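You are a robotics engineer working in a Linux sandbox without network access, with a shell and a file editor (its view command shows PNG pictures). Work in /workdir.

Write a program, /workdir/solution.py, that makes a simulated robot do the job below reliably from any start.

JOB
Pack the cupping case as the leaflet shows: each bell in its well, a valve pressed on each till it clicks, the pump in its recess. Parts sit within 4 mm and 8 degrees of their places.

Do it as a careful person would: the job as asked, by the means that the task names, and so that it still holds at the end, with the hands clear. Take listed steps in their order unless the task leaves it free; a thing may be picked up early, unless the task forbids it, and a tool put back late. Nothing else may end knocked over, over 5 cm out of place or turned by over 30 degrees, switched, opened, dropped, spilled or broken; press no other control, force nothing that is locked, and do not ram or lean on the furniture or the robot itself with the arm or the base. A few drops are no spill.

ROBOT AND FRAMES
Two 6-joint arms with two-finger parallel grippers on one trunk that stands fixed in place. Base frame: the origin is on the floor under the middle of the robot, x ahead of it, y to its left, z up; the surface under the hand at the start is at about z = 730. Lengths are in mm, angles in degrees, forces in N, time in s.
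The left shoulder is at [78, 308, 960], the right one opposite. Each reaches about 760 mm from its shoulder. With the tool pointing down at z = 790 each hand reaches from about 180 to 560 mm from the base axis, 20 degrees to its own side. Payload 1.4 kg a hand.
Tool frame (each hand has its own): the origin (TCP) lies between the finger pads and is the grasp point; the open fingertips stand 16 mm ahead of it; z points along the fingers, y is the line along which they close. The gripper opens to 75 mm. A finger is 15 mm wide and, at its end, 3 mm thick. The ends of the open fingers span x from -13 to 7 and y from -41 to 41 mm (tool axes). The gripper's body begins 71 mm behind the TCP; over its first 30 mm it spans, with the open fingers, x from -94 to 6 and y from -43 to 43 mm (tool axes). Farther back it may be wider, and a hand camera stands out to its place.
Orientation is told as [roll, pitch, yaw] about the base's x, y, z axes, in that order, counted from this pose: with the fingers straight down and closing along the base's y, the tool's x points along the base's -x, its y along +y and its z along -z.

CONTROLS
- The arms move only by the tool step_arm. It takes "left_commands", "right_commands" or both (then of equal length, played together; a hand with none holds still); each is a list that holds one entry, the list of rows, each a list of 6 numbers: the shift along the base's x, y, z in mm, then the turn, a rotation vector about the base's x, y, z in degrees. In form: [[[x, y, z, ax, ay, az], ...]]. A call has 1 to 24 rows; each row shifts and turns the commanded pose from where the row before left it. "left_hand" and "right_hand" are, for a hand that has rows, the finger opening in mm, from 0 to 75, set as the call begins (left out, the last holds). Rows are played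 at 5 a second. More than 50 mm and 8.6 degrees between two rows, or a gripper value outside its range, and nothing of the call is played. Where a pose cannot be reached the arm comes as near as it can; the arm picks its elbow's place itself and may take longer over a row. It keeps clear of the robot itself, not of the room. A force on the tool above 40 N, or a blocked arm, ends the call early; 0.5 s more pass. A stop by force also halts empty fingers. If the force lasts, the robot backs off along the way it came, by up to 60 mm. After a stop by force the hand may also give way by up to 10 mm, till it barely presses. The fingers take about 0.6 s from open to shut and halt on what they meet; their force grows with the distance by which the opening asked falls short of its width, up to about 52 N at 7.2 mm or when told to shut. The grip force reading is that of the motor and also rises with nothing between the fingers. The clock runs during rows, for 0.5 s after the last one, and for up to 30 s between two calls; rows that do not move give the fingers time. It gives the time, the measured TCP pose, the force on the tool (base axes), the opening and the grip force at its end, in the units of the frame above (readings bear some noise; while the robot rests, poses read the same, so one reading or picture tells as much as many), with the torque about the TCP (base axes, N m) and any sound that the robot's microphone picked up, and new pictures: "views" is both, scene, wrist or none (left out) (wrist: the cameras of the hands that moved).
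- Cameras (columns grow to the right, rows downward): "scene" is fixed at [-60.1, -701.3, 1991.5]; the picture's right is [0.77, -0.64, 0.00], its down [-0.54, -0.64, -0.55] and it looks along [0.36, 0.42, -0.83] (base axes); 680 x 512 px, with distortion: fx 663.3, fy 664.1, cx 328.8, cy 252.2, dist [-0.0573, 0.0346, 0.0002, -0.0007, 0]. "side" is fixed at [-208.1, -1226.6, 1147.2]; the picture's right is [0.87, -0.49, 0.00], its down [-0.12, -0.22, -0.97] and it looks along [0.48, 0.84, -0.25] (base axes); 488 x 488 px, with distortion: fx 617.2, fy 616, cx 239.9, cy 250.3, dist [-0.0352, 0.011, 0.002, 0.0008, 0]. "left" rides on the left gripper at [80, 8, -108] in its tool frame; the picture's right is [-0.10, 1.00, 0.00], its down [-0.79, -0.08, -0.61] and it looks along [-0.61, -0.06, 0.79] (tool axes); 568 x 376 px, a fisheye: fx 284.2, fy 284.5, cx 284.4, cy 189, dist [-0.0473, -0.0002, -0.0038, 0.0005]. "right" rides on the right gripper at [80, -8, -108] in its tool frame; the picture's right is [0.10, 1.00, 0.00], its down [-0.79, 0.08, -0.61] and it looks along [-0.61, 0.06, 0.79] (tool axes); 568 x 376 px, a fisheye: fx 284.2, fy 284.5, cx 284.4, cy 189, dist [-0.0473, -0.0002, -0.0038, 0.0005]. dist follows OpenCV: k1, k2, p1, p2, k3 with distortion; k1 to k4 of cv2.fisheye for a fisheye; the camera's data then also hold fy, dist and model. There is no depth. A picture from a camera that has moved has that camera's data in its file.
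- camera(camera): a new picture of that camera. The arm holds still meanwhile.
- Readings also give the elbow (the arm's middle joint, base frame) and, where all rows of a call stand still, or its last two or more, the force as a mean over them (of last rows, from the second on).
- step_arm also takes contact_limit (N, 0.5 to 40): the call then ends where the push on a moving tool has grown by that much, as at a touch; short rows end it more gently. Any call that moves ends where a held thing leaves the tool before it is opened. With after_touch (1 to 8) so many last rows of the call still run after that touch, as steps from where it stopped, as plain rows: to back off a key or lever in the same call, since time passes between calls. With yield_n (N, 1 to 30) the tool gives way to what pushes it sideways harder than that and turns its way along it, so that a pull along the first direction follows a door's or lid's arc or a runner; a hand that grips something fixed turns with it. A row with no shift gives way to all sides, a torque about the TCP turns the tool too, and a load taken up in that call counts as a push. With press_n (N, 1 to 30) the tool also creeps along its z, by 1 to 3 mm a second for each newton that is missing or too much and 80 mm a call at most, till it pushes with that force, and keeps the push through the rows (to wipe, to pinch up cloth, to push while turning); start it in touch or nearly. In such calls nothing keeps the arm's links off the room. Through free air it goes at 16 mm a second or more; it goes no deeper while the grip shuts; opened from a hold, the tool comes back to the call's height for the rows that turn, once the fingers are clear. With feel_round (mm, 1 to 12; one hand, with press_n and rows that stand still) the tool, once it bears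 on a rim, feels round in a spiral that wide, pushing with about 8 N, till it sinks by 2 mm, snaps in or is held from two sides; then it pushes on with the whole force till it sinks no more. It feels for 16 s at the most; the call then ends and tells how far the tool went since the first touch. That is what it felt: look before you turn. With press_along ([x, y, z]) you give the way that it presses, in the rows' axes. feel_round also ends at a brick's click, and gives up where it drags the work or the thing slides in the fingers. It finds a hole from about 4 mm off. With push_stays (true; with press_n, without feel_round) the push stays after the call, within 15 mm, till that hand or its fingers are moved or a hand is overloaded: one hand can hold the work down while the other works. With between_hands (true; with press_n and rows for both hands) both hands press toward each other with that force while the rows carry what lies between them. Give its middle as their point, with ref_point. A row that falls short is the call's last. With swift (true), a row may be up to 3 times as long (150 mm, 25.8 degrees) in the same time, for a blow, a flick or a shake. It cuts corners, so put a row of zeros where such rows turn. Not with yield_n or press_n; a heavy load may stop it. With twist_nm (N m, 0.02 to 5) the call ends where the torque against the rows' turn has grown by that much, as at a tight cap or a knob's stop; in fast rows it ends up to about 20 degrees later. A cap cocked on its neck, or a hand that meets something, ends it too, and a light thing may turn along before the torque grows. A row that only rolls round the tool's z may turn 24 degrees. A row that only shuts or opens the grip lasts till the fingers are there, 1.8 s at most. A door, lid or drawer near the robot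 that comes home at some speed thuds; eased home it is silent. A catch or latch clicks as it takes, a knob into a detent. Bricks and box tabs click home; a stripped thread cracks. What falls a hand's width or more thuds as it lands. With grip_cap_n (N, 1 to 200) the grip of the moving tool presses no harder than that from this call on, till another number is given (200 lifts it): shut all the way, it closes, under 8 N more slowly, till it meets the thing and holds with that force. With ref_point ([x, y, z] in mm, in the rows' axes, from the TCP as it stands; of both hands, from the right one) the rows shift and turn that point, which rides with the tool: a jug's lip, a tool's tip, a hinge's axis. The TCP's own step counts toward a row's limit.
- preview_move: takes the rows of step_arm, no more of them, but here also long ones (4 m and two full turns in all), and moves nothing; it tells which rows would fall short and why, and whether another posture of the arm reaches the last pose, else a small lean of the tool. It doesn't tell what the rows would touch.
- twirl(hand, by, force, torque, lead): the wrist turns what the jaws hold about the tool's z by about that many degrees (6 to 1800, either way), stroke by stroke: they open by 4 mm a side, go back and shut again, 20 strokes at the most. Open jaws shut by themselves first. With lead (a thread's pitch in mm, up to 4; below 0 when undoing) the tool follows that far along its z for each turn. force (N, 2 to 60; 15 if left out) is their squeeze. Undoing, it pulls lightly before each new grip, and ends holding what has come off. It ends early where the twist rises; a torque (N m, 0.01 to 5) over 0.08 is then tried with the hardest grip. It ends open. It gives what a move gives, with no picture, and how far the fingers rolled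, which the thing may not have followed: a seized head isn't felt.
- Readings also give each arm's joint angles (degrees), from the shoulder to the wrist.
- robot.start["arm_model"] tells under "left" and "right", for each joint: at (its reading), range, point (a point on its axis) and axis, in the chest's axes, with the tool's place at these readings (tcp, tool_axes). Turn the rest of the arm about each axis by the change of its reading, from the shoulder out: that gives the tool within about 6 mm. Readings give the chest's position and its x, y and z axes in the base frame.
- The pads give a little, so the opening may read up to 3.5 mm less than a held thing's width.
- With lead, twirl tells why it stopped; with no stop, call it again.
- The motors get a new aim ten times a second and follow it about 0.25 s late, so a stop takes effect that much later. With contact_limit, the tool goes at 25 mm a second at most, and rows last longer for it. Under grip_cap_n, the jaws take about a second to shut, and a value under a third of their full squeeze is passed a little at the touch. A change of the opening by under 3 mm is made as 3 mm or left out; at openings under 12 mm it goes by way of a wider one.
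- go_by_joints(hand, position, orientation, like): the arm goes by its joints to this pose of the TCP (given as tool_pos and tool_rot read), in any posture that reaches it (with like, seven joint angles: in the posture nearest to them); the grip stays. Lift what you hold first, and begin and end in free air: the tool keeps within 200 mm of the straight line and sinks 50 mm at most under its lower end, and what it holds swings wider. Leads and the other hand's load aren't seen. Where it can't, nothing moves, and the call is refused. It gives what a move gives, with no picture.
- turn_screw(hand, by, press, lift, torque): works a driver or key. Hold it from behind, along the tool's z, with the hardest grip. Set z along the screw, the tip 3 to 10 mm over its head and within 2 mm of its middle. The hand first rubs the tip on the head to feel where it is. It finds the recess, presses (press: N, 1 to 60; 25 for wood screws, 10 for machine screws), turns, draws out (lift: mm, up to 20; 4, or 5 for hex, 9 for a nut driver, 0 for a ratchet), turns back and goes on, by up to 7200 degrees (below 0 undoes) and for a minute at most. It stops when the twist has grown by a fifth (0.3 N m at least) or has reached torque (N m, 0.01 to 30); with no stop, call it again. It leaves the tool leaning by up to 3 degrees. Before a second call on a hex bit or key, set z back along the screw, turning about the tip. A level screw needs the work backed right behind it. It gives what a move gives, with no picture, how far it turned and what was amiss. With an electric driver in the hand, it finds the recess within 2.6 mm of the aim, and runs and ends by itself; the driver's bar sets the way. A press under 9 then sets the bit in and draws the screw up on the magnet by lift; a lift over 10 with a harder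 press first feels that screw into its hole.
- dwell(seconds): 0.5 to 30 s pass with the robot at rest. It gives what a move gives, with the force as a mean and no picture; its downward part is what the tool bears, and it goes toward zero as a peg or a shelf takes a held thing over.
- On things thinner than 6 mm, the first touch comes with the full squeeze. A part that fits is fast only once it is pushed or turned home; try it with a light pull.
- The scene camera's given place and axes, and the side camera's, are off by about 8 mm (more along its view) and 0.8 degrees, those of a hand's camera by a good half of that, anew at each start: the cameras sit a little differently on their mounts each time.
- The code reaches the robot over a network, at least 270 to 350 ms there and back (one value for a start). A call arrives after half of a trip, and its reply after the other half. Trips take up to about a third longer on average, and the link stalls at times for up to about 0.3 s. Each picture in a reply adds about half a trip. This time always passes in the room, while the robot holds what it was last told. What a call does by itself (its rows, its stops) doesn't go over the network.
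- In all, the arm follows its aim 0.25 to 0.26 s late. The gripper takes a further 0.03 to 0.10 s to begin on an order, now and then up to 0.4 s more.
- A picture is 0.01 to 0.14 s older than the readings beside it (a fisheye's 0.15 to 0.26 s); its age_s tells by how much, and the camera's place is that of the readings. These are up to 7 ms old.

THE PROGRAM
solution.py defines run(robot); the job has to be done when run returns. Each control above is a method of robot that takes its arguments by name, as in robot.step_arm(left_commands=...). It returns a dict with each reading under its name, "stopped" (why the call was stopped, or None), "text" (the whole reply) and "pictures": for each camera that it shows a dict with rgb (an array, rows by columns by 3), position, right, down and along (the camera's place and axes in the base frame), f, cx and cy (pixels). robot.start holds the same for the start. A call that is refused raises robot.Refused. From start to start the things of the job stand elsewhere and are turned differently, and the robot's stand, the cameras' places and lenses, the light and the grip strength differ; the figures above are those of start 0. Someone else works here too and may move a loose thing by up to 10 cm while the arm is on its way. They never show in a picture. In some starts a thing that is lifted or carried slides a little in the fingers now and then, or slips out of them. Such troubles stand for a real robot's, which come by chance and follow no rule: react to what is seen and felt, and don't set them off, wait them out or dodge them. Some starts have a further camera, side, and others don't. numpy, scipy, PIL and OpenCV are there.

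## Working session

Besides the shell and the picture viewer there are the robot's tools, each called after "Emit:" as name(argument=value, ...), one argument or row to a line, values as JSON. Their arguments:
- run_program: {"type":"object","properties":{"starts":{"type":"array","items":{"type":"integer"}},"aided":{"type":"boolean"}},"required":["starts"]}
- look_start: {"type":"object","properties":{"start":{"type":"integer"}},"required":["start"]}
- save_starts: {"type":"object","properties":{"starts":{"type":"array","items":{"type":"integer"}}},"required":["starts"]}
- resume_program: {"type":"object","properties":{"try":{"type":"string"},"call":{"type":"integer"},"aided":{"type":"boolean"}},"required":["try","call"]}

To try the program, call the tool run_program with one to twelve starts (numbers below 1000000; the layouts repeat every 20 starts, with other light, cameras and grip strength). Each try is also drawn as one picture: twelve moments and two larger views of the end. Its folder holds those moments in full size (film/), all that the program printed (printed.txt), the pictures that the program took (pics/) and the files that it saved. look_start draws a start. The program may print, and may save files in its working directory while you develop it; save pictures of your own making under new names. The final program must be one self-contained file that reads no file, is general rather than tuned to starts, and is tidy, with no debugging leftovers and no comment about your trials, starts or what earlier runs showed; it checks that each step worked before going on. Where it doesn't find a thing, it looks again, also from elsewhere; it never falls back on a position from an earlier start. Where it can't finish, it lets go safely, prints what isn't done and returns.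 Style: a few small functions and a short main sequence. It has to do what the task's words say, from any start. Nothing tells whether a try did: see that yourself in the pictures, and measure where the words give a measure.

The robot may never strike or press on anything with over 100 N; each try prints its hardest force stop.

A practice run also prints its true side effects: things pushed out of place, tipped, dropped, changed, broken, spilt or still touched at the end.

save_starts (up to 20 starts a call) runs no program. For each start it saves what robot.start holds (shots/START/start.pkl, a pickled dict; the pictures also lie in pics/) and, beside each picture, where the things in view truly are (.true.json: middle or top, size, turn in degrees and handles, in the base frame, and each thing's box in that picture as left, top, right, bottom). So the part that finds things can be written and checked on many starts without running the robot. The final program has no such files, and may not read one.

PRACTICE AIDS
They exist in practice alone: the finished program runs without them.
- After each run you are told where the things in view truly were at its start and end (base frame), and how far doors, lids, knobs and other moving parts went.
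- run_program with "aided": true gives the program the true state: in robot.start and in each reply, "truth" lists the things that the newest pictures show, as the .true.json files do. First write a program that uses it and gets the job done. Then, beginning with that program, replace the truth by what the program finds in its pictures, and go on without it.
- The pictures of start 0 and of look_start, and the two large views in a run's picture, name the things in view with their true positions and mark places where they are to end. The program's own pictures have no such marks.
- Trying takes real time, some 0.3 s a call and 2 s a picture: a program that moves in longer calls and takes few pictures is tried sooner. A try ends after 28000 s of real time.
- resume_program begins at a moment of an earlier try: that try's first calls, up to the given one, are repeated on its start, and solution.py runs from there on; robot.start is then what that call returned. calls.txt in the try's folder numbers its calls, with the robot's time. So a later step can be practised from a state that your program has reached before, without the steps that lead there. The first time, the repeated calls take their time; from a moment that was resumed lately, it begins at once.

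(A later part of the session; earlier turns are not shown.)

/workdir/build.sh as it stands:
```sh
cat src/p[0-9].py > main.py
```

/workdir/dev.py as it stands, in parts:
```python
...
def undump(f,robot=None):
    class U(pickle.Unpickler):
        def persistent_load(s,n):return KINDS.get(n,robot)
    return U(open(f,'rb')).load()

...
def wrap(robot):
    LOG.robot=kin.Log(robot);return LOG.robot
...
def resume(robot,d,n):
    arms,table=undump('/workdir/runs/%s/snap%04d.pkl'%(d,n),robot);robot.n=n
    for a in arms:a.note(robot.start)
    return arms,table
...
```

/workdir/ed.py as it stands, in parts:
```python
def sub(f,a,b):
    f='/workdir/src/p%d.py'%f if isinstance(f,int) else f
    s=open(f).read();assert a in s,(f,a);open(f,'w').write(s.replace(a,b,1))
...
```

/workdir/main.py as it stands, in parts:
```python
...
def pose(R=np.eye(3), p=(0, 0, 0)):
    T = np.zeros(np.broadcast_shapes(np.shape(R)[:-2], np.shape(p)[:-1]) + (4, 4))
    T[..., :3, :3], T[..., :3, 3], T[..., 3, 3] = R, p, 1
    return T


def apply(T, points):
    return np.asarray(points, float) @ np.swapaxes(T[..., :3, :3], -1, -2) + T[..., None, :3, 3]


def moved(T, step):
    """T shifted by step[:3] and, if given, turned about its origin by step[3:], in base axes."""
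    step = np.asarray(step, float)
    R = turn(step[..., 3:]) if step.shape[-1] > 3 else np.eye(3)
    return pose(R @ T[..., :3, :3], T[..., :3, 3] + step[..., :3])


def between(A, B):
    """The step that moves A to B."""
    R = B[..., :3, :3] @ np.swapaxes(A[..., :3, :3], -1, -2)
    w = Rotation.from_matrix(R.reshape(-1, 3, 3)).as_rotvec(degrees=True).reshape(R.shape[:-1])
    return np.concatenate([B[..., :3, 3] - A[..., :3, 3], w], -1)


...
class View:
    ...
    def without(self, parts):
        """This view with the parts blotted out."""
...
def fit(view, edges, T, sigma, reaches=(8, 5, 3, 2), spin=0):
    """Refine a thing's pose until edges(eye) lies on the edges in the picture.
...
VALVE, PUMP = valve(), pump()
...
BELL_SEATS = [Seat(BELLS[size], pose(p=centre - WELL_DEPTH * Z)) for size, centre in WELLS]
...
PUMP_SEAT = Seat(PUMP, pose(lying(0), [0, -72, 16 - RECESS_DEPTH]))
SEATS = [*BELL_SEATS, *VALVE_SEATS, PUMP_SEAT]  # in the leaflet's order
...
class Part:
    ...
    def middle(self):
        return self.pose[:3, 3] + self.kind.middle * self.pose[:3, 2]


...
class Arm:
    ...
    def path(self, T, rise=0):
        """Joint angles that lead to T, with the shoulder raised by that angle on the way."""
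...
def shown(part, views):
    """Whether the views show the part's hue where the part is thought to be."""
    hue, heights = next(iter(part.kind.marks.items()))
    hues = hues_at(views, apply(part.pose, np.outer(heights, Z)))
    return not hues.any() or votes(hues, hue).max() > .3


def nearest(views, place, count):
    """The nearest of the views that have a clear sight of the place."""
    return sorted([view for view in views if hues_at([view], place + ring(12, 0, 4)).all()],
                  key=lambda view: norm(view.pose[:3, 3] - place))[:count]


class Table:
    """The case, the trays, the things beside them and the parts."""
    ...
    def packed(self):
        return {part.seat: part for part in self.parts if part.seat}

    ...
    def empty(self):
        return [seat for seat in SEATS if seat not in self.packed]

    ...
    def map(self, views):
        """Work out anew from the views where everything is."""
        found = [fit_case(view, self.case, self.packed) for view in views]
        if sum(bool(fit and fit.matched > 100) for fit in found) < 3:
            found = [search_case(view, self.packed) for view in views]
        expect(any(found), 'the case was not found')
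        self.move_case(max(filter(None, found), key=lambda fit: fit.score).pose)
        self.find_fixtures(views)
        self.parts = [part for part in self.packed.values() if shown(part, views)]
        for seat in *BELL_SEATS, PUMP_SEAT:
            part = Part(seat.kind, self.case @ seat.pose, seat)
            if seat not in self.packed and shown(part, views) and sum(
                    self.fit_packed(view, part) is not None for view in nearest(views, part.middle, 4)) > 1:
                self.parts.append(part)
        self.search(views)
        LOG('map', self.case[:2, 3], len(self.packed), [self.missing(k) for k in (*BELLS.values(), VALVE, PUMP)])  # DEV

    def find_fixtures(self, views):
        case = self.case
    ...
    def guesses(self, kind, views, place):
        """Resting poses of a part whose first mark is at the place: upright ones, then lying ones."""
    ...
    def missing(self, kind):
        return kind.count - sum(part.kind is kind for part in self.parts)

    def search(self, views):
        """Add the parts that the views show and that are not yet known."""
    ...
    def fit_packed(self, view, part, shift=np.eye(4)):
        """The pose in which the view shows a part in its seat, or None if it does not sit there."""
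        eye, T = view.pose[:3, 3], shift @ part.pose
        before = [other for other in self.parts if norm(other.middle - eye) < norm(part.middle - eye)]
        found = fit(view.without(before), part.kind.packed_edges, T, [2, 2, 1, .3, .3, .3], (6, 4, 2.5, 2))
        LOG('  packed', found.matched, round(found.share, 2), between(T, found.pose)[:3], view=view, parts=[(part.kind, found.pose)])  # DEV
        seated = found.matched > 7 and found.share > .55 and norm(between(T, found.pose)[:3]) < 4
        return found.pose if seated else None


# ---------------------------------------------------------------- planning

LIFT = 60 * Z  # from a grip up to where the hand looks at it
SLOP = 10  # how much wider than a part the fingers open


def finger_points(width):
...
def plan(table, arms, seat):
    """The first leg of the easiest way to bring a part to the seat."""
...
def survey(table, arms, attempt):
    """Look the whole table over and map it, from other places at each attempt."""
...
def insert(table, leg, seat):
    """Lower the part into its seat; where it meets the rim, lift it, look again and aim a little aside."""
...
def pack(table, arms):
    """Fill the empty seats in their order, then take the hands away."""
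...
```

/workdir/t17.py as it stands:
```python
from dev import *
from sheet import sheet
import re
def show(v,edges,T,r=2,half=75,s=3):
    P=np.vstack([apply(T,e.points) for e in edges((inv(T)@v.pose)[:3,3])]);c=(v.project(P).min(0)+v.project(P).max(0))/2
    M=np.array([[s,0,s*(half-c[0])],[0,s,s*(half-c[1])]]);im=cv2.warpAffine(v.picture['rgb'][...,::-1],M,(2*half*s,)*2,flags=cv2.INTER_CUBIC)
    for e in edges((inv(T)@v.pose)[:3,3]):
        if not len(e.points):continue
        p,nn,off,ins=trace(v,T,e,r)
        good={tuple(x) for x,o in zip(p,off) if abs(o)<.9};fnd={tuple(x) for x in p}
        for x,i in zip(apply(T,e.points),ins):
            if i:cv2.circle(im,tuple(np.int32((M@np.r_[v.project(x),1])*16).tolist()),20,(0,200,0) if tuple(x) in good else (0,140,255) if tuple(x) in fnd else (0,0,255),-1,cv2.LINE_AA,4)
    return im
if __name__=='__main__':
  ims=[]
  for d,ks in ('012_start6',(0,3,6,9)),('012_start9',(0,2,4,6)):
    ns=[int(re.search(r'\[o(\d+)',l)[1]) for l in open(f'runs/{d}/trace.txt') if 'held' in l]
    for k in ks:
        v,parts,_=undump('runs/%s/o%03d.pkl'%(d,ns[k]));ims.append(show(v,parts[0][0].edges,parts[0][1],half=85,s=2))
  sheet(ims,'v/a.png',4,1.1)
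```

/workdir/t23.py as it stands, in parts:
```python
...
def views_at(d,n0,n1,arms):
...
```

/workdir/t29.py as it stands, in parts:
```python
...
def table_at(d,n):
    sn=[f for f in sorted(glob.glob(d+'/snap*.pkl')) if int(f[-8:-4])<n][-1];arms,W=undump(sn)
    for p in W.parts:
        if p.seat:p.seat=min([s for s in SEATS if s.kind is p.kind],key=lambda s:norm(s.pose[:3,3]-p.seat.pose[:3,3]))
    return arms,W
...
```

```bash
cd /workdir && cat src/p6.py src/p7.py
```

```text
# ---------------------------------------------------------------- planning

LIFT = 60 * Z  # from a grip up to where the hand looks at it
SLOP = 10  # how much wider than a part the fingers open


def finger_points(width):
    corners = np.array([[5, 0, -50], [5, 0, 16.8], [-7, 0, 16.8], [-48, 0, -34], [-65, 0, -45], [-91, 0, -54]])
    face = np.vstack([along(corners, 8)[0], corners[1:], [-1, 0, 16.8]])
    back = face + np.outer(np.interp(face[:, 2], [-53, -11, 16.8], [25, 7.6, 3]), Y)
    return np.vstack(both_fingers(np.vstack([face, back]), width))


# Points on the gripper's body, its camera and the wrist.
HAND = np.vstack([np.transpose(grid(np.linspace(-94, 6, 5), np.linspace(-43, 43, 5), [-58, -101])),
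                  np.transpose(grid([73, 103], [-19, 0, 19], [-97, -127])),
                  np.transpose(grid([25, 50], [-12, 12], [-105])), np.transpose(grid([-120], [-25, 25], [-145, -185])),
                  *[ring(35, z, 8) - 44 * X for z in (-140, -190, -240)]])


def room(table, arm, q, widths, but):
    """How far the hand stays from everything at the joint angles q; the fingers may near the floor."""
    true, read = forward(arm.base, q, arm.errors), forward(arm.base, q)
    fingers, hand = apply(true, np.vstack([*map(finger_points, widths)])), apply(true, HAND)
    things, floors = table.obstacles(but) + OWN_BODY, table.floors
    return np.min([gap(fingers, things).min(1), 8 * gap(fingers, floors).min(1),
                   gap(hand, things + floors).min(1) - 3, gap(apply(read, HAND), OWN_BODY).min(1)], 0)


def grip_costs(table, arm, kind, T, but):
    """How awkward it is to hold a part at the pose T, by spin and grip; infinite where it cannot be."""
    tools = T @ kind.spins[:, None] @ kind.grips['pose']
    tilt, roll = np.degrees([np.arccos(np.clip(-tools[..., 2, 2], -1, 1)), np.arcsin(abs(tools[..., 2, 1]) * .999)])
    costs, usable = np.full(tilt.shape, np.inf), (tilt < 54) & (roll < 25)
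    for lift in 0 * Z, LIFT:
        q = inverse(arm.base, moved(tools[usable], lift))
        usable[usable] = ((q > JOINT_LOW - 8) & (q < JOINT_HIGH + 8)).all(-1)
    for width in set(kind.grips['width']):
        chosen = usable & (kind.grips['width'] == width)
        if chosen.any():
            q, high = arm.joints(moved(tools[chosen], [[0 * Z], [LIFT]]))
            margin = np.min([q - JOINT_LOW, JOINT_HIGH - q, high - JOINT_LOW + 2, JOINT_HIGH - high], (0, 2))
            free, stretch = room(table, arm, q, [width, width + SLOP], but), np.minimum(q, high)[:, 2]
            failed = sum(norm(between(tools[chosen], tool) / np.repeat([100, 20], 3), axis=1) < 1
                         for tool in table.failures)
            cost = ((tilt[chosen] / 30)**2 + (roll[chosen] / 8)**2 + (q[:, 4] / 45)**2 + (q[:, 5] / 90)**2
                    + (np.maximum(12 - margin, 0) / 6)**2 + (np.minimum(stretch + 20, 0) / 14)**2
                    + (np.maximum(9 - free, 0) / 3)**2 + 20 * np.maximum(1.5 - free, 0) + 8 * failed)
            costs[chosen] = np.where((margin > 0) & (free > -1), cost, np.inf)
    return costs


def free_places(table, kind):
    """Roomy places on and between the trays where a part can be set down for a new grip."""
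    points = plane(TABLE + 5, 10).reshape(-1, 3)
    corners = np.vstack([apply(tray, np.c_[np.transpose(grid([-.5, .5], [-.5, .5])) * TRAY_SIZE, [0] * 4])
                         for tray in table.trays])
    borders = ConvexHull(corners[:, :2]).equations
    inside = -(points[:, :2] @ borders[:, :2].T + borders[:, 2]).max(1)
    radius = norm(kind.corners - kind.middle * Z, axis=1).max()
    space = np.minimum(inside + 15, gap(points, table.obstacles() + table.floors[-1:], radius + 50))
    wishes = [[300, 0], *[[x, y * side] for x, y in ((300, 200), (420, 200), (350, 330)) for side in (1, -1)]]
    best = {np.argmax(space - .3 * norm(points[:, :2] - wish, axis=1)) for wish in wishes}
    return [points[k] for k in best if space[k] > radius + 8]


# One carry: the tool's pose in the part's frame, and the part's pose before and after.
Leg = namedtuple('Leg', 'cost arm part grip width start end final')


def plan(table, arms, seat):
    """The first leg of the easiest way to bring a part to the seat."""
    kind, parts, goal = seat.kind, table.loose(seat.kind), table.case @ seat.pose
    poses, fees = kind.grips['pose'], kind.grips['fee']
    expect(parts, f'no {kind.name} was found')

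    def costs(T, but):
        return np.array([grip_costs(table, arm, kind, T, but) for arm in arms])

    def tool(T, options, arm, grip):
        return T @ kind.spins[options[arm, :, grip].argmin()] @ poses[grip]

    tilts = norm(between(poses[:, None], poses)[..., 3:], axis=-1)
    letting_go = np.where(tilts <= kind.slack + .1, (tilts / 12)**2, np.inf) + fees[:, None] + 6
    sources = [costs(part.pose, [part]) for part in parts]
    seating = costs(goal @ pose(p=kind.drop * goal[2, :3]), [table.packed.get(seat.host)])
    ends = [(goal, np.where(fees, np.inf, kind.care * seating))]
    for attitudes, lowest in ([], TABLE), (UPRIGHT[:kind.slack], TABLE), (lying(np.arange(0, 360, 45)), TRAY):
        stops = [T for place in free_places(table, kind) if table.floor(place) >= lowest
                 for T in table.resting(kind, attitudes, place)] if len(attitudes) else []
        ends += [(T, costs(T, [])) for T in stops]
        here = np.array([options.min(1) for _, options in ends])
        onward = np.full(here.shape, np.inf)  # by end, arm and grip: the cost from the release on
        onward[0] = here[0]
        for _ in range(3):
            ahead = (here + onward.min(0)).min((1, 2))
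            onward[1:] = ((here[..., None, :] + letting_go).min(-1) + ahead[:, None, None])[1:]
        totals = np.array([options.min(1) + onward for options in sources])
        if totals.min() < 14:
            break
    expect(np.isfinite(totals.min()), f'no {kind.name} is within reach')
    source, end, arm, grip = np.unravel_index(totals.argmin(), totals.shape)
    held = tool(np.eye(4), sources[source], arm, grip)
    release = (here[end, arm] + letting_go[grip]).argmin() if end else grip
    LOG('plan', kind.grips['width'][grip], fees[grip], totals.min())  # DEV
    return Leg(totals.min(), arms[arm], parts[source], held, kind.grips['width'][grip], parts[source].pose,
               tool(*ends[end], arm, release) @ inv(held), end == 0)


# ---------------------------------------------------------------- looking round

# Heading, reach, height and lean of a hand that surveys the table; it waits at the first.
POSTS = [(-35, 230, 960, 0), (-28, 400, 950, 8), (0, 400, 950, 8), (30, 400, 950, 8), (40, 250, 960, 0),
         (0, 210, 960, 0)]
SHIFTS = np.array([(0, 0, 0, 0), (12, -30, -20, 0), (-12, 20, -20, 6)])  # of these posts, for another look
# Place (as seen from the arm), height, heading, lean and roll of a hand that views the case.
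CASE_POSTS = [(-40, 60, 860, -50, 0, 0), (-20, 0, 850, -80, 20, 0), (-60, -60, 860, -20, 25, 12),
              (0, 0, 850, 0, 10, -12), (-20, -60, 860, 50, 0, 0), (-20, 0, 850, 80, -20, 0)]


def table_posts(arm, attempt):
    return [arm.post(*post + SHIFTS[attempt % len(SHIFTS)]) for post in POSTS]


def case_posts(arm, case, higher=0):
    """Poses from which the arm sees the case, with its joints at many different angles."""
    toward = case[:3, 3] - arm.base
    bearing = np.degrees(np.arctan2(toward[1], toward[0]))
    for ahead, aside, height, heading, lean, roll in CASE_POSTS:
        places = [[ahead - back, aside, height + higher - FOAM] for back in range(0, 300, 10)]
        poses = aim(case[:3, 3] + places @ turn(Z, bearing).T, bearing + heading, lean, roll)
        q = inverse(arm.base, poses)
        yield from poses[((q > JOINT_LOW + 5) & (q < JOINT_HIGH - 5)).all(1)][:1]


def visit(arm, poses):
    """Look from each of the poses, then go back to wait."""
    views = []
    for T in poses:
        arm.follow(arm.path(T), opening=75)
        views.append(arm.look())
    arm.follow(arm.path(arm.post(*POSTS[0])))
    return views


def balance_white(arm, views, case):
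    """Take the case's foam as white."""
    foam = apply(case, np.transpose(grid([-70, 0, 70], [37, -36], 0)))
    colours = np.vstack([np.transpose([sample(np.where(view.clear, channel, np.nan), view.project(foam))
                                       for channel in np.moveaxis(view.picture['rgb'], 2, 0)]) for view in views])
    arm.white = np.nanmedian(colours / colours.mean(1, keepdims=True), 0)


def measure_arms(arms, attempt):
    """Calibrate the arms and their cameras; returns the case's pose and the views taken."""
    for arm in arms:
        visit(arm, [])
    views = {arm: visit(arm, table_posts(arm, attempt)) for arm in arms}
    sightings = []
    for arm in arms:
        find_mount(arm, views[arm])
        for view in views[arm]:
            view.settle()
        sightings += [(view, found) for view in views[arm][3:] if (found := search_case(view))]
    expect(sightings, 'the case was not found')
    case = max(sightings, key=lambda sighting: sighting[1].matched)[1].pose
    for arm in arms:
        close = visit(arm, case_posts(arm, case))
        sightings += [(view, found) for view in close if (found := search_case(view))]
        views[arm] += close
        expect(sum(view.arm is arm for view, _ in sightings) > 3, f'the {arm.side} arm could not be measured')
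    case = calibrate(arms, sightings)
    for arm in arms:
        for view in views[arm]:
            view.settle()
        balance_white(arm, views[arm], case)
    return case, [view for arm in arms for view in views[arm]]


def survey(table, arms, attempt):
    """Look the whole table over and map it, from other places at each attempt."""
    if table.case is None:
        table.case, views = measure_arms(arms, attempt)
    else:
        views = [view for arm in arms
                 for view in visit(arm, [*table_posts(arm, attempt), *case_posts(arm, table.case, 35)])]
    table.map(views)
```

```bash
cd /workdir && cat src/p8.py; cat dev.py; cat solution.py; cat t32.py
```

```text
# ---------------------------------------------------------------- handling a part

def travel(table, arm, T, part=None, held=None, **options):
    """Take the hand, and the part that it holds, to T high enough to clear everything."""
    def tightest(path):
        q = along([arm.q, *path], 1)[0]
        free = room(table, arm, q, [max(arm.width, options.get('opening', 0))], [part])
        if part:
            load = apply(forward(arm.base, q, arm.errors) @ held, part.kind.corners[::3])
            free = np.minimum(free, gap(load, table.obstacles([part]) + OWN_BODY).min(1))
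        return min(0, (free - min(14, free[0] - 1, free[-1] - 1)).min())

    return arm.follow(max([arm.path(T, rise) for rise in (0, 5, 10, 16, 24, 34)], key=tightest), **options)


def wait(table, arm):
    T = arm.post(*POSTS[0])
    if norm(between(arm.tool, T)[:3]) > 20:
        travel(table, arm, T)


def holds(leg):
    return -4.5 < leg.arm.width - leg.width < .7


def let_go(leg):
    leg.arm.rest(2, opening=max(leg.width, leg.arm.width * leg.arm.loaded) + SLOP)
    leg.arm.line(moved(leg.arm.tool, LIFT))


def pick(table, leg):
    """Look at the part from close by and lift it; False if it stands otherwise than was thought."""
    arm, part, name = leg.arm, leg.part, leg.part.kind.name
    expect(travel(table, arm, moved(part.pose @ leg.grip, LIFT), opening=leg.width + SLOP), 'the way was blocked')
    view = arm.look()
    found = fit(view, part.kind.edges, part.pose, RESTING, (12, 8, 5, 3, 2))
    change = between(part.pose, found.pose)
    LOG('pick', part.kind.name, arm.side, round(leg.cost), leg.final, part.middle, found.matched, round(found.share, 2), change[[0, 1, 2, 5]], view=view, parts=[(part.kind, found.pose)])  # DEV
    expect(found.share > .35, f'a {name} is not where it was')
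    part.pose = found.pose
    if norm(change[:3]) > 12 or abs(change[5]) > 20:
        return False
    T = part.pose @ leg.grip
    arm.line(moved(T, .45 * LIFT))
    expect(arm.lower(T[:3, 3]) < 5, f'the fingers did not get round a {name}')
    arm.rest(2, opening=0, grip_cap_n=part.kind.squeeze)
    LOG('  shut', arm.width, between(T, arm.tool), arm=arm)  # DEV
    if not holds(leg):
        let_go(leg)
        raise Mishap(f'the grip on a {name} failed')
    arm.line(moved(arm.tool, LIFT))
    return True


def inspect(leg):
    """Look at the part in the fingers; returns the view and the part's pose in the tool's frame."""
    view, kind, held = leg.arm.look(), leg.part.kind, inv(leg.grip)
    expect(holds(leg), f'a {kind.name} slipped out of the fingers')

    def attempt(slide, sigma):
        axes = np.kron(np.eye(2), view.tool[:3, :3]) * sigma
        return fit(view, kind.edges, view.tool @ moved(pose(), slide) @ held, axes @ axes.T, (12, 8, 5, 3, 2))

    found = attempt(np.zeros(6), [2, .5, 2, .4, .5, .4])
    slid = max((attempt([0, 0, z, 0, tilt, 0], [4, .5, 4, .5, 6, .5]) for z, tilt in zip(*grid([0, 7], [-12, 0, 12]))),
               key=lambda fit: fit.score)
    LOG('  held', found.matched, round(found.share, 2), between(held, inv(view.tool) @ found.pose)[[0, 2, 4]], 'slid', slid.matched, round(slid.share, 2), between(held, inv(view.tool) @ slid.pose)[[0, 2, 4]], view=view, parts=[(kind, found.pose)], arm=leg.arm)  # DEV
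    leg.part.pose = (slid if slid.matched > 1.2 * found.matched + 6 else found).pose
    return view, inv(view.tool) @ leg.part.pose


def set_down(table, leg, end):
    """Put the part on the floor, to be gripped anew."""
    arm, kind = leg.arm, leg.part.kind
    _, held = inspect(leg)
    place = apply(end, [kind.middle * Z])[0]
    T = table.resting(kind, (arm.tool @ held)[:3, :3], place)
    arm.line(moved(T, 20 * Z) @ inv(held))
    expect(arm.lower(T[:3, 3], held[:3, 3]) < 8, f'a {kind.name} could not be set down')
    T = arm.tool @ held
    LOG('  down', T[:3, 2], apply(T, kind.corners)[:, 2].min() - table.floor(place), arm=arm)  # DEV
    let_go(leg)
    axis = T[:3, 2]
    R = np.eye(3) if axis[2] > .7 else lying(np.degrees(np.arctan2(axis[1], axis[0])))
    leg.part.pose = table.resting(kind, R, T[:3, 3], 0)


# Where to aim beside a seat, ahead of the camera and to its side, try by try.
ASIDE = [(0, 0), (0, 0), (-1.2, 0), (1.2, 0), (0, 1.2), (0, -1.2), (-2.4, 0), (2.4, 0)]


def insert(table, leg, seat):
    """Lower the part into its seat; where it meets the rim, lift it, look again and aim a little aside."""
    arm, kind = leg.arm, seat.kind
    for aside in ASIDE:
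        view, held = inspect(leg)
        shift = table.sight_case(view, needed=not seat.host)
        goal = shift @ table.case @ seat.pose
        if seat.host:
            bell = table.fit_packed(view, table.packed[seat.host], shift)
            expect(bell is not None, 'a bell is no longer in its well')
            goal = bell @ inv(seat.host.pose) @ seat.pose
        righting = Rotation.align_vectors([goal[:3, 2]], [leg.part.pose[:3, 2]])[0]
        expect(np.degrees(righting.magnitude()) < 25, f'a {kind.name} has turned in the fingers')
        ahead = unit((goal[:3, 3] - view.pose[:3, 3]) * [1, 1, 0])
        point = goal[:3, 3] + aside @ np.array([ahead, np.cross(Z, ahead)])
        tool = pose(righting.as_matrix() @ leg.part.pose[:3, :3], point) @ inv(held)
        arm.line(moved(tool, (kind.entry + 13) * Z))
        short = arm.lower(point + (kind.entry - 7) * Z, held[:3, 3], pace=4)
        LOG('  entered' if short < 3.5 else '  BLOCKED', aside, short)  # DEV
        if short < 3.5:
            return arm.lower(goal[:3, 3], held[:3, 3], pace=12)
        expect(short < 35, f'something is in the way of a {kind.name}')
        arm.line(moved(arm.tool, (LIFT[2] - kind.entry) * Z))
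    raise Mishap(f'a {kind.name} did not go into its place')


def seat_part(table, leg, seat):
    """Put the held part into its seat, press a valve until it snaps on, let go and check it."""
    leg.arm.snapped = False
    insert(table, leg, seat)
    expect(not seat.host or leg.arm.press(), 'a valve did not click')
    let_go(leg)
    leg.part.pose, leg.part.seat = table.case @ seat.pose, seat
    view = leg.arm.look()
    if table.fit_packed(view, leg.part, table.sight_case(view, needed=False)) is None:
        leg.part.seat = seat if seat.host else None
        raise Mishap(f'a {seat.kind.name} does not seem to sit in its place')


def put_back(table, leg):
    """Bring what the hand still holds back to where it was, and lift the hand clear."""
    arm = leg.arm
    if arm.loaded:
        arm.line(moved(arm.tool, .5 * LIFT))
        travel(table, arm, moved(leg.start @ leg.grip, LIFT), leg.part, inv(leg.grip))
        arm.rest()
        arm.lower((leg.start @ leg.grip)[:3, 3], pace=12)
    let_go(leg)


# ---------------------------------------------------------------- the job

def fill(table, arms, seat):
    """Bring a part to the seat, with new grips on the way where it takes them."""
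    for _ in range(8):
        leg = plan(table, arms, seat)
        wait(table, arms[leg.arm is arms[0]])
        try:
            if pick(table, leg):
                expect(holds(leg) and travel(table, leg.arm, moved(leg.end @ leg.grip, LIFT), leg.part, inv(leg.grip)),
                       f'a {seat.kind.name} was not brought over')
                if leg.final:
                    return seat_part(table, leg, seat)
                set_down(table, leg, leg.end)
        except Mishap:
            table.failures.append(leg.arm.tool)
            put_back(table, leg)
            raise
    raise Mishap(f'no good grip was found on a {seat.kind.name}')


def pack(table, arms):
    """Fill the empty seats in their order, then take the hands away."""
    try:
        for seat in table.empty:
            snap(arms, table)  # DEV
            fill(table, arms, seat)
    finally:
        for arm in arms:
            wait(table, arm)


def run(robot):
    arms, table = [Arm(robot, side) for side in ('left', 'right')], Table()
    for attempt in range(7):
        try:
            survey(table, arms, attempt)
            if not table.empty:
                return print('the case is packed')
            pack(table, arms)
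        except Mishap as trouble:
            print(trouble)
            LOG('MISHAP', trouble)  # DEV
    print('not packed:', ', '.join(seat.kind.name for seat in table.empty))
import sys; sys.path.insert(0,'/workdir')
import main
from main import *
import kin,pickle,glob,time,os
np.set_printoptions(precision=2,suppress=True,linewidth=200)
def notes(o):
    return [l for l in o['text'].split('\n') if l and not l.startswith(('left_','right_','t:','chest')) and 'allow a turn' not in l]
def say(a,m=''):
    o,h=a.reply,a.side
    print(m,o['t'],a.tool[:3,3],'F',o[h+'_ft_force'],'w',o[h+'_gripper_width'],o[h+'_grasp_force'],notes(o))
KINDS={k.name:k for k in (*BELLS.values(),VALVE,PUMP)}
class P(pickle.Pickler):
    def persistent_id(s,o):
        if isinstance(o,Kind):return o.name
        if isinstance(o,kin.Log):return 'robot'
def dump(o,f):P(open(f,'wb')).dump(o)
def undump(f,robot=None):
    class U(pickle.Unpickler):
        def persistent_load(s,n):return KINDS.get(n,robot)
    return U(open(f,'rb')).load()

class Logger:
    n=0;f=None
    def __call__(s,*a,view=None,parts=(),case=None,arm=None):
        if s.f is None:s.f=open('trace.txt','w')
        x=''
        if view is not None:
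            im=cv2.resize(view.picture['rgb'][...,::-1],None,fx=2,fy=2,interpolation=cv2.INTER_CUBIC)
            P=[apply(T,e.points) for k,T in parts for e in k.edges((inv(T)@view.pose)[:3,3])]+[apply(case,e.points) for e in case_edges(Z) if case is not None]
            for u in view.project(np.vstack(P)) if P else []:cv2.circle(im,tuple(np.int32(((u*2+.5)*16).clip(-1e6,1e6)).tolist()),14,(0,0,255),-1,cv2.LINE_AA,4)
            s.n+=1;cv2.imwrite('o%03d.jpg'%s.n,im);x='[o%03d]'%s.n
            v=copy(view);v.arm=copy(view.arm);v.arm.reply=None
            for c in 'clear','maps','hues':v.__dict__.pop(c,None)
            dump((v,parts,case),'o%03d.pkl'%s.n)
        if arm is not None:x='F%s %s'%(arm.reply[arm.side+'_ft_force'],' | '.join(notes(arm.reply)))
        print('#%d'%s.robot.n,*[np.round(v,1) if isinstance(v,np.ndarray) else round(v,2) if isinstance(v,float) else v for v in a],x,file=s.f,flush=True)
main.LOG=LOG=Logger()
def wrap(robot):
    LOG.robot=kin.Log(robot);return LOG.robot
def snap(arms,table):
    for a in arms:a.reply=dict(a.reply,pictures={})
    dump((arms,table),'snap%04d.pkl'%LOG.robot.n);LOG('SNAP')
def resume(robot,d,n):
    arms,table=undump('/workdir/runs/%s/snap%04d.pkl'%(d,n),robot);robot.n=n
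    for a in arms:a.note(robot.start)
    return arms,table
main.snap=snap
import sys; sys.path.insert(0,'/workdir')
import dev,main
def run(robot):
    main.run(dev.wrap(robot))
from t29 import *
from t23 import views_at
for s,n in (31,699),(25,693),(22,905),(30,880),(36,959),(26,909):
    d='runs/018_start%d'%s;arms,W=table_at(d,n)
    V=views_at(d[5:],n-51,n,arms);W.failures=[]
    W.move_case(max(filter(None,[fit_case(v,W.case,W.packed) for v in V]),key=lambda f:f.score).pose)
    p=Part(PUMP,W.case@PUMP_SEAT.pose);W.parts=[q for q in W.parts if q.seat]
    print(s)
    for v in nearest(V,p.middle,7):
        eye=v.pose[:3,3];vv=v.without([o for o in W.parts if norm(o.middle-eye)<norm(p.middle-eye)])
        f=fit(vv,PUMP.packed_edges,p.pose,[2,2,1,.3,.3,.3],(8,6,4,2.5,2),8);a=p.pose[:3,2]
        print('  ',apply(inv(W.case),[eye])[0].round(),f.matched,round(f.share,2),between(p.pose,f.pose)[:3].round(1),'roll',(between(p.pose,f.pose)[3:]@a).round(1),np.sqrt(a@f.spread[3:,3:]@a).round(1))
```

```bash
cd /workdir && cat t23.py t29.py t28.py t27.py; sed -i 's/views_at(d\[5:\],/views_at(d,/' t32.py && timeout 550 python3 t32.py
```

```text
from dev import *
# offline check of seat recognition on a re-survey of an earlier try
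def views_at(d,n0,n1,arms):
    V=[];f=open(d+'/log.pkl','rb');i=0
    while i<=n1:
        n,k,o=pickle.load(f)
        for a in arms:a.note(o)
        if i>=n0 and n!='start':
            for a in arms:
                if a.side in o['pictures']:V.append(View(a,dict(o['pictures'][a.side],rgb=cv2.imdecode(o['pictures'][a.side]['rgb'],1))))
        i+=1
    return V
if __name__=='__main__':
  main.LOG=lambda *a,**k:print(*a[:4]) if a[0]=='map' else 0
  for d,n0,n1 in ('015_start1',104,156),('015_start2',417,468),('015_start3',183,234),('015_start2',1368,1420):
    arms,W=undump(f'runs/{d}/snap0054.pkl');V=views_at('runs/'+d,n0,n1,arms);t0=time.time()
    W.map(V);print(d,len(V),round(time.time()-t0),[(p.kind.name,p.middle.round()) for p in W.parts if not p.seat and abs(W.floor(p.middle)-732)>4])
    print([sum(W.fit_packed(v,p) is not None for v in nearest(V,p.middle,4)) for p in W.packed.values()])
from t17 import *
from t28 import replies,truth
import re
main.LOG=lambda *a,**k:0
def table_at(d,n):
    sn=[f for f in sorted(glob.glob(d+'/snap*.pkl')) if int(f[-8:-4])<n][-1];arms,W=undump(sn)
    for p in W.parts:
        if p.seat:p.seat=min([s for s in SEATS if s.kind is p.kind],key=lambda s:norm(s.pose[:3,3]-p.seat.pose[:3,3]))
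    return arms,W
if __name__=='__main__':
 for d in sorted(glob.glob('runs/018_*')):
  LL=open(d+'/trace.txt').readlines()
  for i,l in enumerate(LL):
    if ' case ' in l and '[o' in l and ('None' in l or int(re.search(r'\((\d+)',l)[1])<65):
        n=int(re.search(r'\[o(\d+)',l)[1]);v,_,T=undump(d+'/o%03d.pkl'%n);arms,W=table_at(d,int(l[1:].split()[0]))
        if 'held' in LL[i-1]:v=v.without([Part(*undump(d+'/o%03d.pkl'%(n-1))[1][0])])
        v0=v.without([p for p in W.parts if p.seat]);f0=fit(v0,case_edges,W.case,[4,4,1.5,.3,.3,1])
        f=fit_case(v,W.case,W.packed)
        print(d[9:],n,len(W.packed),f0.matched,round(f0.share,2),between(W.case,f0.pose)[[0,1,2,5]].round(1),'|',f and (f.matched,round(f.share,2),between(W.case,f.pose)[[0,1,2,5]].round(1)))
from dev import *
def replies(d):
    f=open('runs/%s/log.pkl'%d,'rb');n=0
    while True:
        try:x=pickle.load(f)
        except EOFError:return
        yield n,x[1],x[2];n+=1
def truth(o):
    t=o.get('truth') or [];return t['things'] if isinstance(t,dict) else t
if __name__=='__main__':
  for d in '018_start26','018_start36':
    for n,k,o in replies(d):
        if o['stopped']:print(d,n,o['stopped'],notes(o),{a:b for a,b in k.items() if 'comm' not in a})
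  for n,k,o in replies('018_start31'):
    if n in(0,624,634,648,699):print(n,[t for t in truth(o) if 'pump' in t['name'] or 'case' in t['name']])
  for n,k,o in replies('018_start28'):
    if 400<n<424 and truth(o):print(n,[(t['centre'],t['tilt']) for t in truth(o) if 'valve' in t['name'] and t['centre'][0]<400],notes(o))
from t17 import *
import re
ims=[];lab=[]
for d in sorted(glob.glob('runs/%s_*'%sys.argv[1])):
  LL=open(d+'/trace.txt').readlines()
  for i,l in enumerate(LL):
    if 'MISHAP' in l:
        prev=[x for x in LL[:i] if '[o' in x][-1];pk=[x for x in LL[:i] if ' pick ' in x][-1]
        print(d[9:],l.strip(),'|',pk.strip()[:60],'|',prev.strip()[:70])
        n=int(re.search(r'\[o(\d+)',prev)[1])
        if sum(x.startswith(d[9:]) and x.endswith(l.split('MISHAP')[1][:12]) for x in lab)<1:ims.append(cv2.imread(d+'/o%03d.jpg'%n));lab.append(d[9:]+' %d'%n+l.split('MISHAP')[1][:12])
sheet(ims[:12],'v/a.png',3,.5,lab)
31
   [109. -67. 162.] 51 0.65 [1.4 3.8 1.1] roll -7.4 1.4
   [ -62. -162.  206.] 67 0.64 [ 3.  -1.6  1.8] roll -11.7 1.0
   [  86. -119.  229.] 46 0.68 [2.5 1.8 0.7] roll 0.2 6.7
   [-110.   36.  203.] 52 0.52 [-1.1 -2.8  1.6] roll -12.1 1.1
   [ 156. -109.  200.] 24 0.69 [2.2 3.2 1. ] roll -6.8 3.3
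   [  53. -123.  248.] 71 0.68 [1.8 1.  1.5] roll -9.5 3.2
   [ 10. -50. 260.] 63 0.63 [0.5 0.  0.8] roll -9.8 1.6
25
   [ 91. -61. 159.] 36 0.82 [-0.6  2.1  0.2] roll -1.0 6.0
   [  64. -101.  220.] 21 1.0 [-0.9  1.3 -0.1] roll 0.5 7.9
   [ -74. -167.  201.] 59 0.56 [-0.2  0.4 -0.6] roll 0.1 1.0
   [-99. -94. 225.] 68 0.65 [-0.4 -0.4  0.1] roll -0.3 1.0
   [ -16. -159.  242.] 82 0.76 [-0.8  1.9 -0.3] roll -0.3 1.2
   [ 68. -31. 247.] 87 0.84 [-0.2  0.5  0.2] roll 0.7 1.4
   [-118.   36.  206.] 50 0.54 [-1.1 -0.   0. ] roll 0.2 1.0
22
   [ 88. -33. 170.] 65 0.88 [ 0.4  2.3 -0.3] roll -5.2 1.7
   [146.  -2. 196.] 0 0.0 [0. 0. 0.] roll 0.0 8.0
   [ 81.  97. 208.] 78 0.75 [0.9 1.  0.3] roll 0.1 2.4
   [-59.  33. 263.] 55 0.62 [ 0.6  1.5 -0.1] roll 0.1 1.4
   [-39. 114. 228.] 53 0.62 [1.1 1.2 0.4] roll -0.2 1.7
   [ 87. 153. 198.] 68 0.72 [0.5 1.9 0.2] roll -0.4 1.9
   [-121.  139.  197.] 46 0.57 [0.4 1.2 0.2] roll -0.1 1.1
30
   [ 68. -82. 185.] 60 0.62 [ 0.6  2.  -0.3] roll 1.2 1.5
   [  53. -112.  227.] 28 0.97 [0.2 1.  0.1] roll -4.1 5.8
   [ -79. -156.  206.] 60 0.57 [ 1.1  0.9 -0.6] roll 0.6 0.9
   [-110.  -89.  227.] 60 0.57 [ 0.5  0.7 -0. ] roll -0.0 1.0
   [-116.   37.  207.] 49 0.53 [ 0.4 -0.6  0. ] roll 0.1 1.0
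   [-34. -97. 258.] 77 0.72 [ 0.2  1.9 -0.4] roll 0.3 1.1
   [  10. -171.  248.] 72 0.69 [ 0.6  1.1 -0. ] roll 0.6 1.6
36
   [ 84. -99. 185.] 74 0.85 [ 1.5  1.  -0.3] roll -0.2 0.8
   [-86. -70. 224.] 71 0.68 [ 0.7 -0.9 -0. ] roll -0.7 0.9
   [ -80. -166.  206.] 60 0.57 [ 1.3  0.1 -0.3] roll -0.1 0.9
   [  76. -118.  232.] 51 0.78 [ 1.9 -0.2 -0.2] roll -0.3 5.4
   [ 149. -108.  205.] 7 1.0 [0.7 0.1 0.1] roll 0.9 7.7
   [ 14. -57. 262.] 83 0.79 [ 1.2 -0.3 -0. ] roll -0.4 1.1
   [-117.   44.  204.] 49 0.53 [ 0.9 -0.1 -0. ] roll -0.1 1.0
26
   [ 97. -83. 160.] 45 0.85 [-3.3 -1.4 -0.4] roll -0.5 2.4
   [  92. -116.  224.] 55 0.83 [-0.  -1.6 -0.7] roll -1.0 4.8
   [-105.   20.  205.] 52 0.55 [-0.6 -2.1  0.1] roll -0.3 1.0
   [155. -91. 200.] 5 1.0 [-1.7 -1.1 -0.2] roll 0.5 8.0
   [  62. -119.  246.] 79 0.77 [-0.1 -2.3 -0.4] roll 4.4 1.3
   [ 11. -49. 258.] 70 0.74 [-1.3 -1.7  0.2] roll -1.8 1.2
   [  14. -178.  249.] 68 0.68 [-0.3 -0.3 -0.3] roll -0.9 1.8
```

```bash
cd /workdir && cat ed.py && python3 - <<'E'
from ed import *
sub(5,'''        self.parts = [part for part in self.packed.values() if shown(part, views)]
        for seat in *BELL_SEATS, PUMP_SEAT:
            part = Part(seat.kind, self.case @ seat.pose, seat)
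            if seat not in self.packed and shown(part, views) and sum(
                    self.fit_packed(view, part) is not None for view in nearest(views, part.middle, 4)) > 1:
                self.parts.append(part)
''','''        self.parts = [part for part in self.packed.values() if part.kind is not PUMP and shown(part, views)]
        for seat in *BELL_SEATS, PUMP_SEAT:
            part = Part(seat.kind, self.case @ seat.pose, seat)
            if seat not in self.packed and shown(part, views) and self.sits(part, views):
                self.parts.append(part)
''')
sub(5,'''        found = fit(view.without(before), part.kind.packed_edges, T, [2, 2, 1, .3, .3, .3], (6, 4, 2.5, 2))
''','''        found = fit(view.without(before), part.kind.packed_edges, T, [2, 2, 1, .3, .3, .3], (6, 4, 2.5, 2),
                    part.kind.roll)
''')
sub(5,'''        return found.pose if seated else None
''','''        return found.pose if seated else None

    def sits(self, part, views):
        """Whether the nearest views agree that the part sits squarely in its seat."""
        poses = [self.fit_packed(view, part) for view in nearest(views, part.middle, 7)]
        turns = [between(part.pose, T)[3:] for T in poses if T is not None]
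        LOG('  sits', part.kind.name, len(turns), turns and np.median(turns, 0))  # DEV
        return len(turns) > 2 and norm(np.median(turns, 0)) < 4
''')
sub(8,'''        return fit(view, kind.edges, view.tool @ moved(pose(), slide) @ held, axes @ axes.T, (12, 8, 5, 3, 2))
''','''        return fit(view, kind.edges, view.tool @ moved(pose(), slide) @ held, axes @ axes.T, (12, 8, 5, 3, 2),
                   kind.roll)
''')
sub(8,'''        righting = Rotation.align_vectors([goal[:3, 2]], [leg.part.pose[:3, 2]])[0]
''','''        axes = [1, 2] if kind.roll else [2]
        righting = Rotation.align_vectors(goal[:3, axes].T, leg.part.pose[:3, axes].T)[0]
''')
E
sh build.sh
cat > t33.py <<'E'
from t29 import *
from t23 import views_at
main.LOG=lambda *a,**k:print(*a[:4]) if a[0] in('map','  sits') else 0
for s,n in (31,699),(25,693),(22,905),(30,880),(36,959),(26,909):
    d='runs/018_start%d'%s;arms,W=table_at(d,n)
    V=views_at(d,n-51,n,arms);W.failures=[]
    print(s);W.map(V)
    print([(p.kind.name,p.middle.round(1),between(W.case@PUMP_SEAT.pose,p.pose).round(1)) for p in W.parts if not p.seat])
    if W.empty:
        leg=plan(W,arms,W.empty[0]);print(leg.cost,leg.final,leg.arm.side)
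E
timeout 550 python3 t33.py
```

```text
def sub(f,a,b):
    f='/workdir/src/p%d.py'%f if isinstance(f,int) else f
    s=open(f).read();assert a in s,(f,a);open(f,'w').write(s.replace(a,b,1))
def cut(f,a,b,new):
    f='/workdir/src/p%d.py'%f if isinstance(f,int) else f
    s=open(f).read();i=s.index(a);j=s.index(b,i) if b else len(s);open(f,'w').write(s[:i]+new+s[j:])
31
  sits pump 4 [-0.09 10.05  0.09]
map [455.45  45.66] 16 [0, 0, 0, 0, 1]
[]Traceback (most recent call last):
  File "/workdir/t33.py", line 10, in <module>
    leg=plan(W,arms,W.empty[0]);print(leg.cost,leg.final,leg.arm.side)
  File "/workdir/main.py", line 1027, in plan
    expect(parts, f'no {kind.name} was found')
    ~~~~~~^^^^^^^^^^^^^^^^^^^^^^^^^^^^^^^^^^^^
  File "/workdir/main.py", line 31, in expect
    raise Mishap(trouble)
main.Mishap: no pump was found
```

```bash
cd /workdir && cat > t34.py <<'E'
from t29 import *
from t23 import views_at
main.LOG=lambda *a,**k:print(*a[:4]) if a[0] in('map','  sits') else 0
oi=Table.identify
def ident(self,kinds,views,place):
    r=oi(self,kinds,views,place)
    if PUMP in kinds:
        V=nearest(views,place,3);G=self.guesses(PUMP,V,place)
        print('seed',apply(inv(self.case),[place]).round(),len(G),r)
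        for T in G[:30:3]:
            print('   ',between(self.case@PUMP_SEAT.pose,T).round(),[(f.matched,round(f.share,2)) for f in [fit(v,PUMP.edges,T,RESTING) for v in V]],[(f.matched,round(f.share,2)) for f in [fit(v,PUMP.packed_edges,T,RESTING,spin=8) for v in V]])
    return r
Table.identify=ident
for s,n in (31,699),:
    d='runs/018_start%d'%s;arms,W=table_at(d,n)
    V=views_at(d,n-51,n,arms);W.failures=[]
    print(s);W.map(V)
    v=nearest(V,(W.case@PUMP_SEAT.pose)[:3,3],3)
    cv2.imwrite('v/a.png',np.hstack([x.picture['rgb'][...,::-1] for x in v]))
E
timeout 550 python3 t34.py
```

```text
31
  sits pump 4 [-0.09 10.05  0.09]
seed [[ 87. -86.  -4.]] 1 None
    [ 73. -80.  -0.   0.   0. -85.] [(24, 0.11), (18, 0.09), (32, 0.14)] [(19, 0.18), (15, 0.14), (19, 0.18)]
seed [[ 47. -74.  -4.]] 1 None
    [ 30.  35.  -0.  -0.   0. -21.] [(10, 0.06), (12, 0.07), (17, 0.08)] [(14, 0.13), (10, 0.13), (12, 0.11)]
map [455.45  45.66] 16 [0, 0, 0, 0, 1]
```

View /workdir/v/a.png

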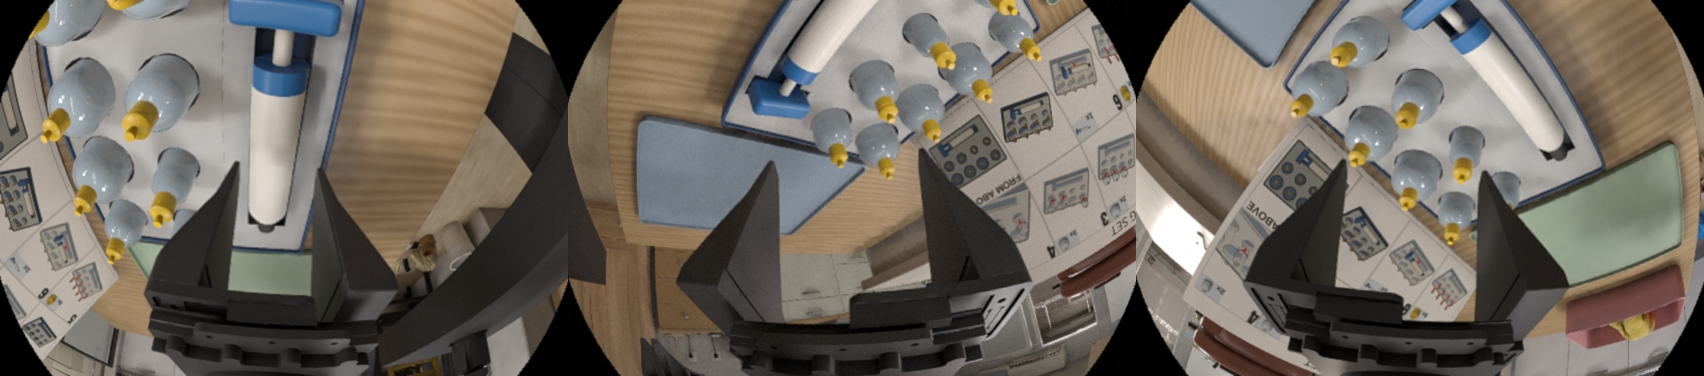

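```bash
cd /workdir && python3 - <<'E'
from ed import *
sub(5,'''        self.search(views)
''','''        self.search(views)
        askew = Part(PUMP, self.case @ PUMP_SEAT.pose)
        self.parts += [askew] if self.missing(PUMP) and shown(askew, views) else []
''')
E
sh build.sh
cat >> t33.py <<'E'
for d,n0,n1 in ('015_start1',104,156),('015_start2',417,468),('015_start3',183,234),('015_start2',1368,1420):
    arms,W=undump(f'runs/{d}/snap0054.pkl');V=views_at('runs/'+d,n0,n1,arms);print(d)
    W.map(V)
E
timeout 550 python3 t33.py; tail -5 runs/018_start31/calls.txt; ls runs/018_start31/snap*|tail -3
```

```text
31
  sits pump 4 [-0.09 10.05  0.09]
map [455.45  45.66] 16 [0, 0, 0, 0, 0]
[('pump', array([383.5,  47.3, 758. ]), array([0., 0., 0., 0., 0., 0.]))]
61.50519521989784 True left
25
  sits pump 6 [0.05 0.06 0.03]
map [482.2    4.53] 17 [0, 0, 0, 0, 0]
[]
22
  sits pump 6 [ 0.07 -0.17 -0.03]
map [510.4  -56.04] 17 [0, 0, 0, 0, 0]
[]
30
  sits pump 6 [ 0.08 -0.5   0.08]
map [492.37  -9.23] 17 [0, 0, 0, 0, 0]
[]
36
  sits pump 5 [0.02 0.38 0.13]
map [456.4   52.85] 17 [0, 0, 0, 0, 0]
[]
26
  sits pump 5 [0.08 0.94 0.09]
map [448.26  78.95] 17 [0, 0, 0, 0, 0]
[]
015_start1
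  sits large bell 6 [-0.04 -0.   -0.  ]
  sits large bell 7 [-0.01  0.01  0.  ]
  sits large bell 0 []
  sits medium bell 0 []
  sits medium bell 0 []
  sits small bell 0 []
map [ 484.02 -104.32] 2 [0, 0, 0, 0, 0]
015_start2
  sits large bell 7 [-0.02 -0.01 -0.  ]
  sits large bell 7 [-0.03 -0.03 -0.  ]
  sits large bell 7 [ 0.  0. -0.]
  sits medium bell 7 [-0.    0.03 -0.  ]
  sits medium bell 7 [ 0.02  0.03 -0.  ]
  sits medium bell 7 [-0.02 -0.02 -0.  ]
  sits small bell 7 [-0.02  0.02  0.  ]
map [514.99 -53.6 ] 7 [0, 0, 0, 0, 0]
015_start3
  sits large bell 7 [ 0.04 -0.01  0.  ]
  sits large bell 7 [ 0.06  0.01 -0.  ]
  sits medium bell 0 []
map [531.8   70.92] 2 [1, 0, 0, 0, 0]
015_start2
  sits large bell 0 []
  sits large bell 2 [ 0.05  0.01 -0.  ]
  sits large bell 0 []
  sits medium bell 0 []
  sits medium bell 1 [ 0.05 -0.06  0.  ]
  sits medium bell 2 [0.   0.02 0.  ]
  sits small bell 2 [ 0.04 -0.05 -0.  ]
  sits small bell 0 []
map [516.26 -54.65] 0 [3, 3, 2, 8, 0]
695 1089.1 s step_arm
696 1090.1 s step_arm
697 1092.3 s step_arm
698 1093.3 s step_arm
699 1098.8 s step_arm
runs/018_start31/snap0486.pkl
runs/018_start31/snap0560.pkl
runs/018_start31/snap0621.pkl
```

```bash
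cd /workdir && cat >> dev.py <<'E'
def go_on(robot,d,n,call=None):
    robot=wrap(robot);arms,table=resume(robot,d,n);robot.n=call or n
    for p in table.parts:
        if p.seat:p.seat=min([s for s in SEATS if s.kind is p.kind],key=lambda s:norm(s.pose[:3,3]-p.seat.pose[:3,3]))
    for attempt in range(1,4):
        try:
            if attempt>1 or call:survey(table,arms,attempt)
            if not table.empty:return print('the case is packed')
            pack(table,arms)
        except Mishap as t:print(t);LOG('MISHAP',t)
    print('not packed')
E
cat > solution.py <<'E'
import sys; sys.path.insert(0,'/workdir')
import dev,main
def run(robot):
    dev.go_on(robot,'018_start31',621,699)
E
```

```text
(no output)
```

Emit:
resume_program(
  try="018_start31",
  call=699,
  aided=true,
)

```text
start 31: the program ran to its end; ended at 1476 s after 217 calls; force stops 0; side effects: none; picture: runs/019_start31/film.png
truly, at the start (base frame, mm): cupping case middle [447.0, 46.0, 744.0], turned -91.0 degrees; medium cupping bell middle [400.0, 410.0, 766.0], turned 77.0 degrees; large cupping bell middle [396.0, 287.0, 766.0], turned 172.0 degrees; large cupping bell middle [500.0, 441.0, 766.0], turned 0.0 degrees; large cupping bell middle [297.0, 360.0, 766.0], turned 25.0 degrees; small cupping bell middle [474.0, 336.0, 766.0], turned 7.0 degrees; small cupping bell middle [360.0, 528.0, 762.0], turned -13.0 degrees; medium cupping bell middle [535.0, 376.0, 766.0], turned 78.0 degrees; medium cupping bell middle [442.0, 520.0, 762.0], turned 51.0 degrees; hand pump middle [272.0, -194.0, 750.0], turned 93.0 degrees; cup valve middle [247.0, -36.0, 738.0], turned 79.0 degrees; cup valve middle [473.0, -161.0, 742.0], turned -99.0 degrees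; cup valve middle [487.0, -270.0, 742.0], turned -94.0 degrees; cup valve middle [486.0, -313.0, 742.0], turned 139.0 degrees; cup valve middle [244.0, 10.0, 738.0], turned 126.0 degrees; cup valve middle [390.0, -234.0, 742.0], turned 59.0 degrees
truly, at the end (base frame, mm): cupping case middle [447.0, 46.0, 744.0], turned -91.0 degrees; medium cupping bell middle [520.0, 149.0, 767.0], turned 149.0 degrees; large cupping bell middle [521.0, 80.0, 767.0], turned 172.0 degrees; large cupping bell middle [517.0, 10.0, 767.0], turned -27.0 degrees; large cupping bell middle [517.0, -62.0, 767.0], turned -77.0 degrees; small cupping bell middle [451.0, 152.0, 767.0], turned -47.0 degrees; small cupping bell middle [450.0, 81.0, 767.0], turned 11.0 degrees; medium cupping bell middle [446.0, -60.0, 767.0], turned -17.0 degrees; medium cupping bell middle [449.0, 11.0, 767.0], turned 25.0 degrees; hand pump middle [375.0, 47.0, 758.0], turned -91.0 degrees; cup valve middle [451.0, 152.0, 801.0], turned -95.0 degrees; cup valve middle [446.0, -60.0, 801.0], turned -150.0 degrees; cup valve middle [520.0, 149.0, 801.0], turned -65.0 degrees; cup valve middle [517.0, -62.0, 801.0], turned 36.0 degrees; cup valve middle [450.0, 81.0, 801.0], turned -70.0 degrees; cup valve middle [449.0, 11.0, 801.0], turned -144.0 degrees
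the case is packed
```

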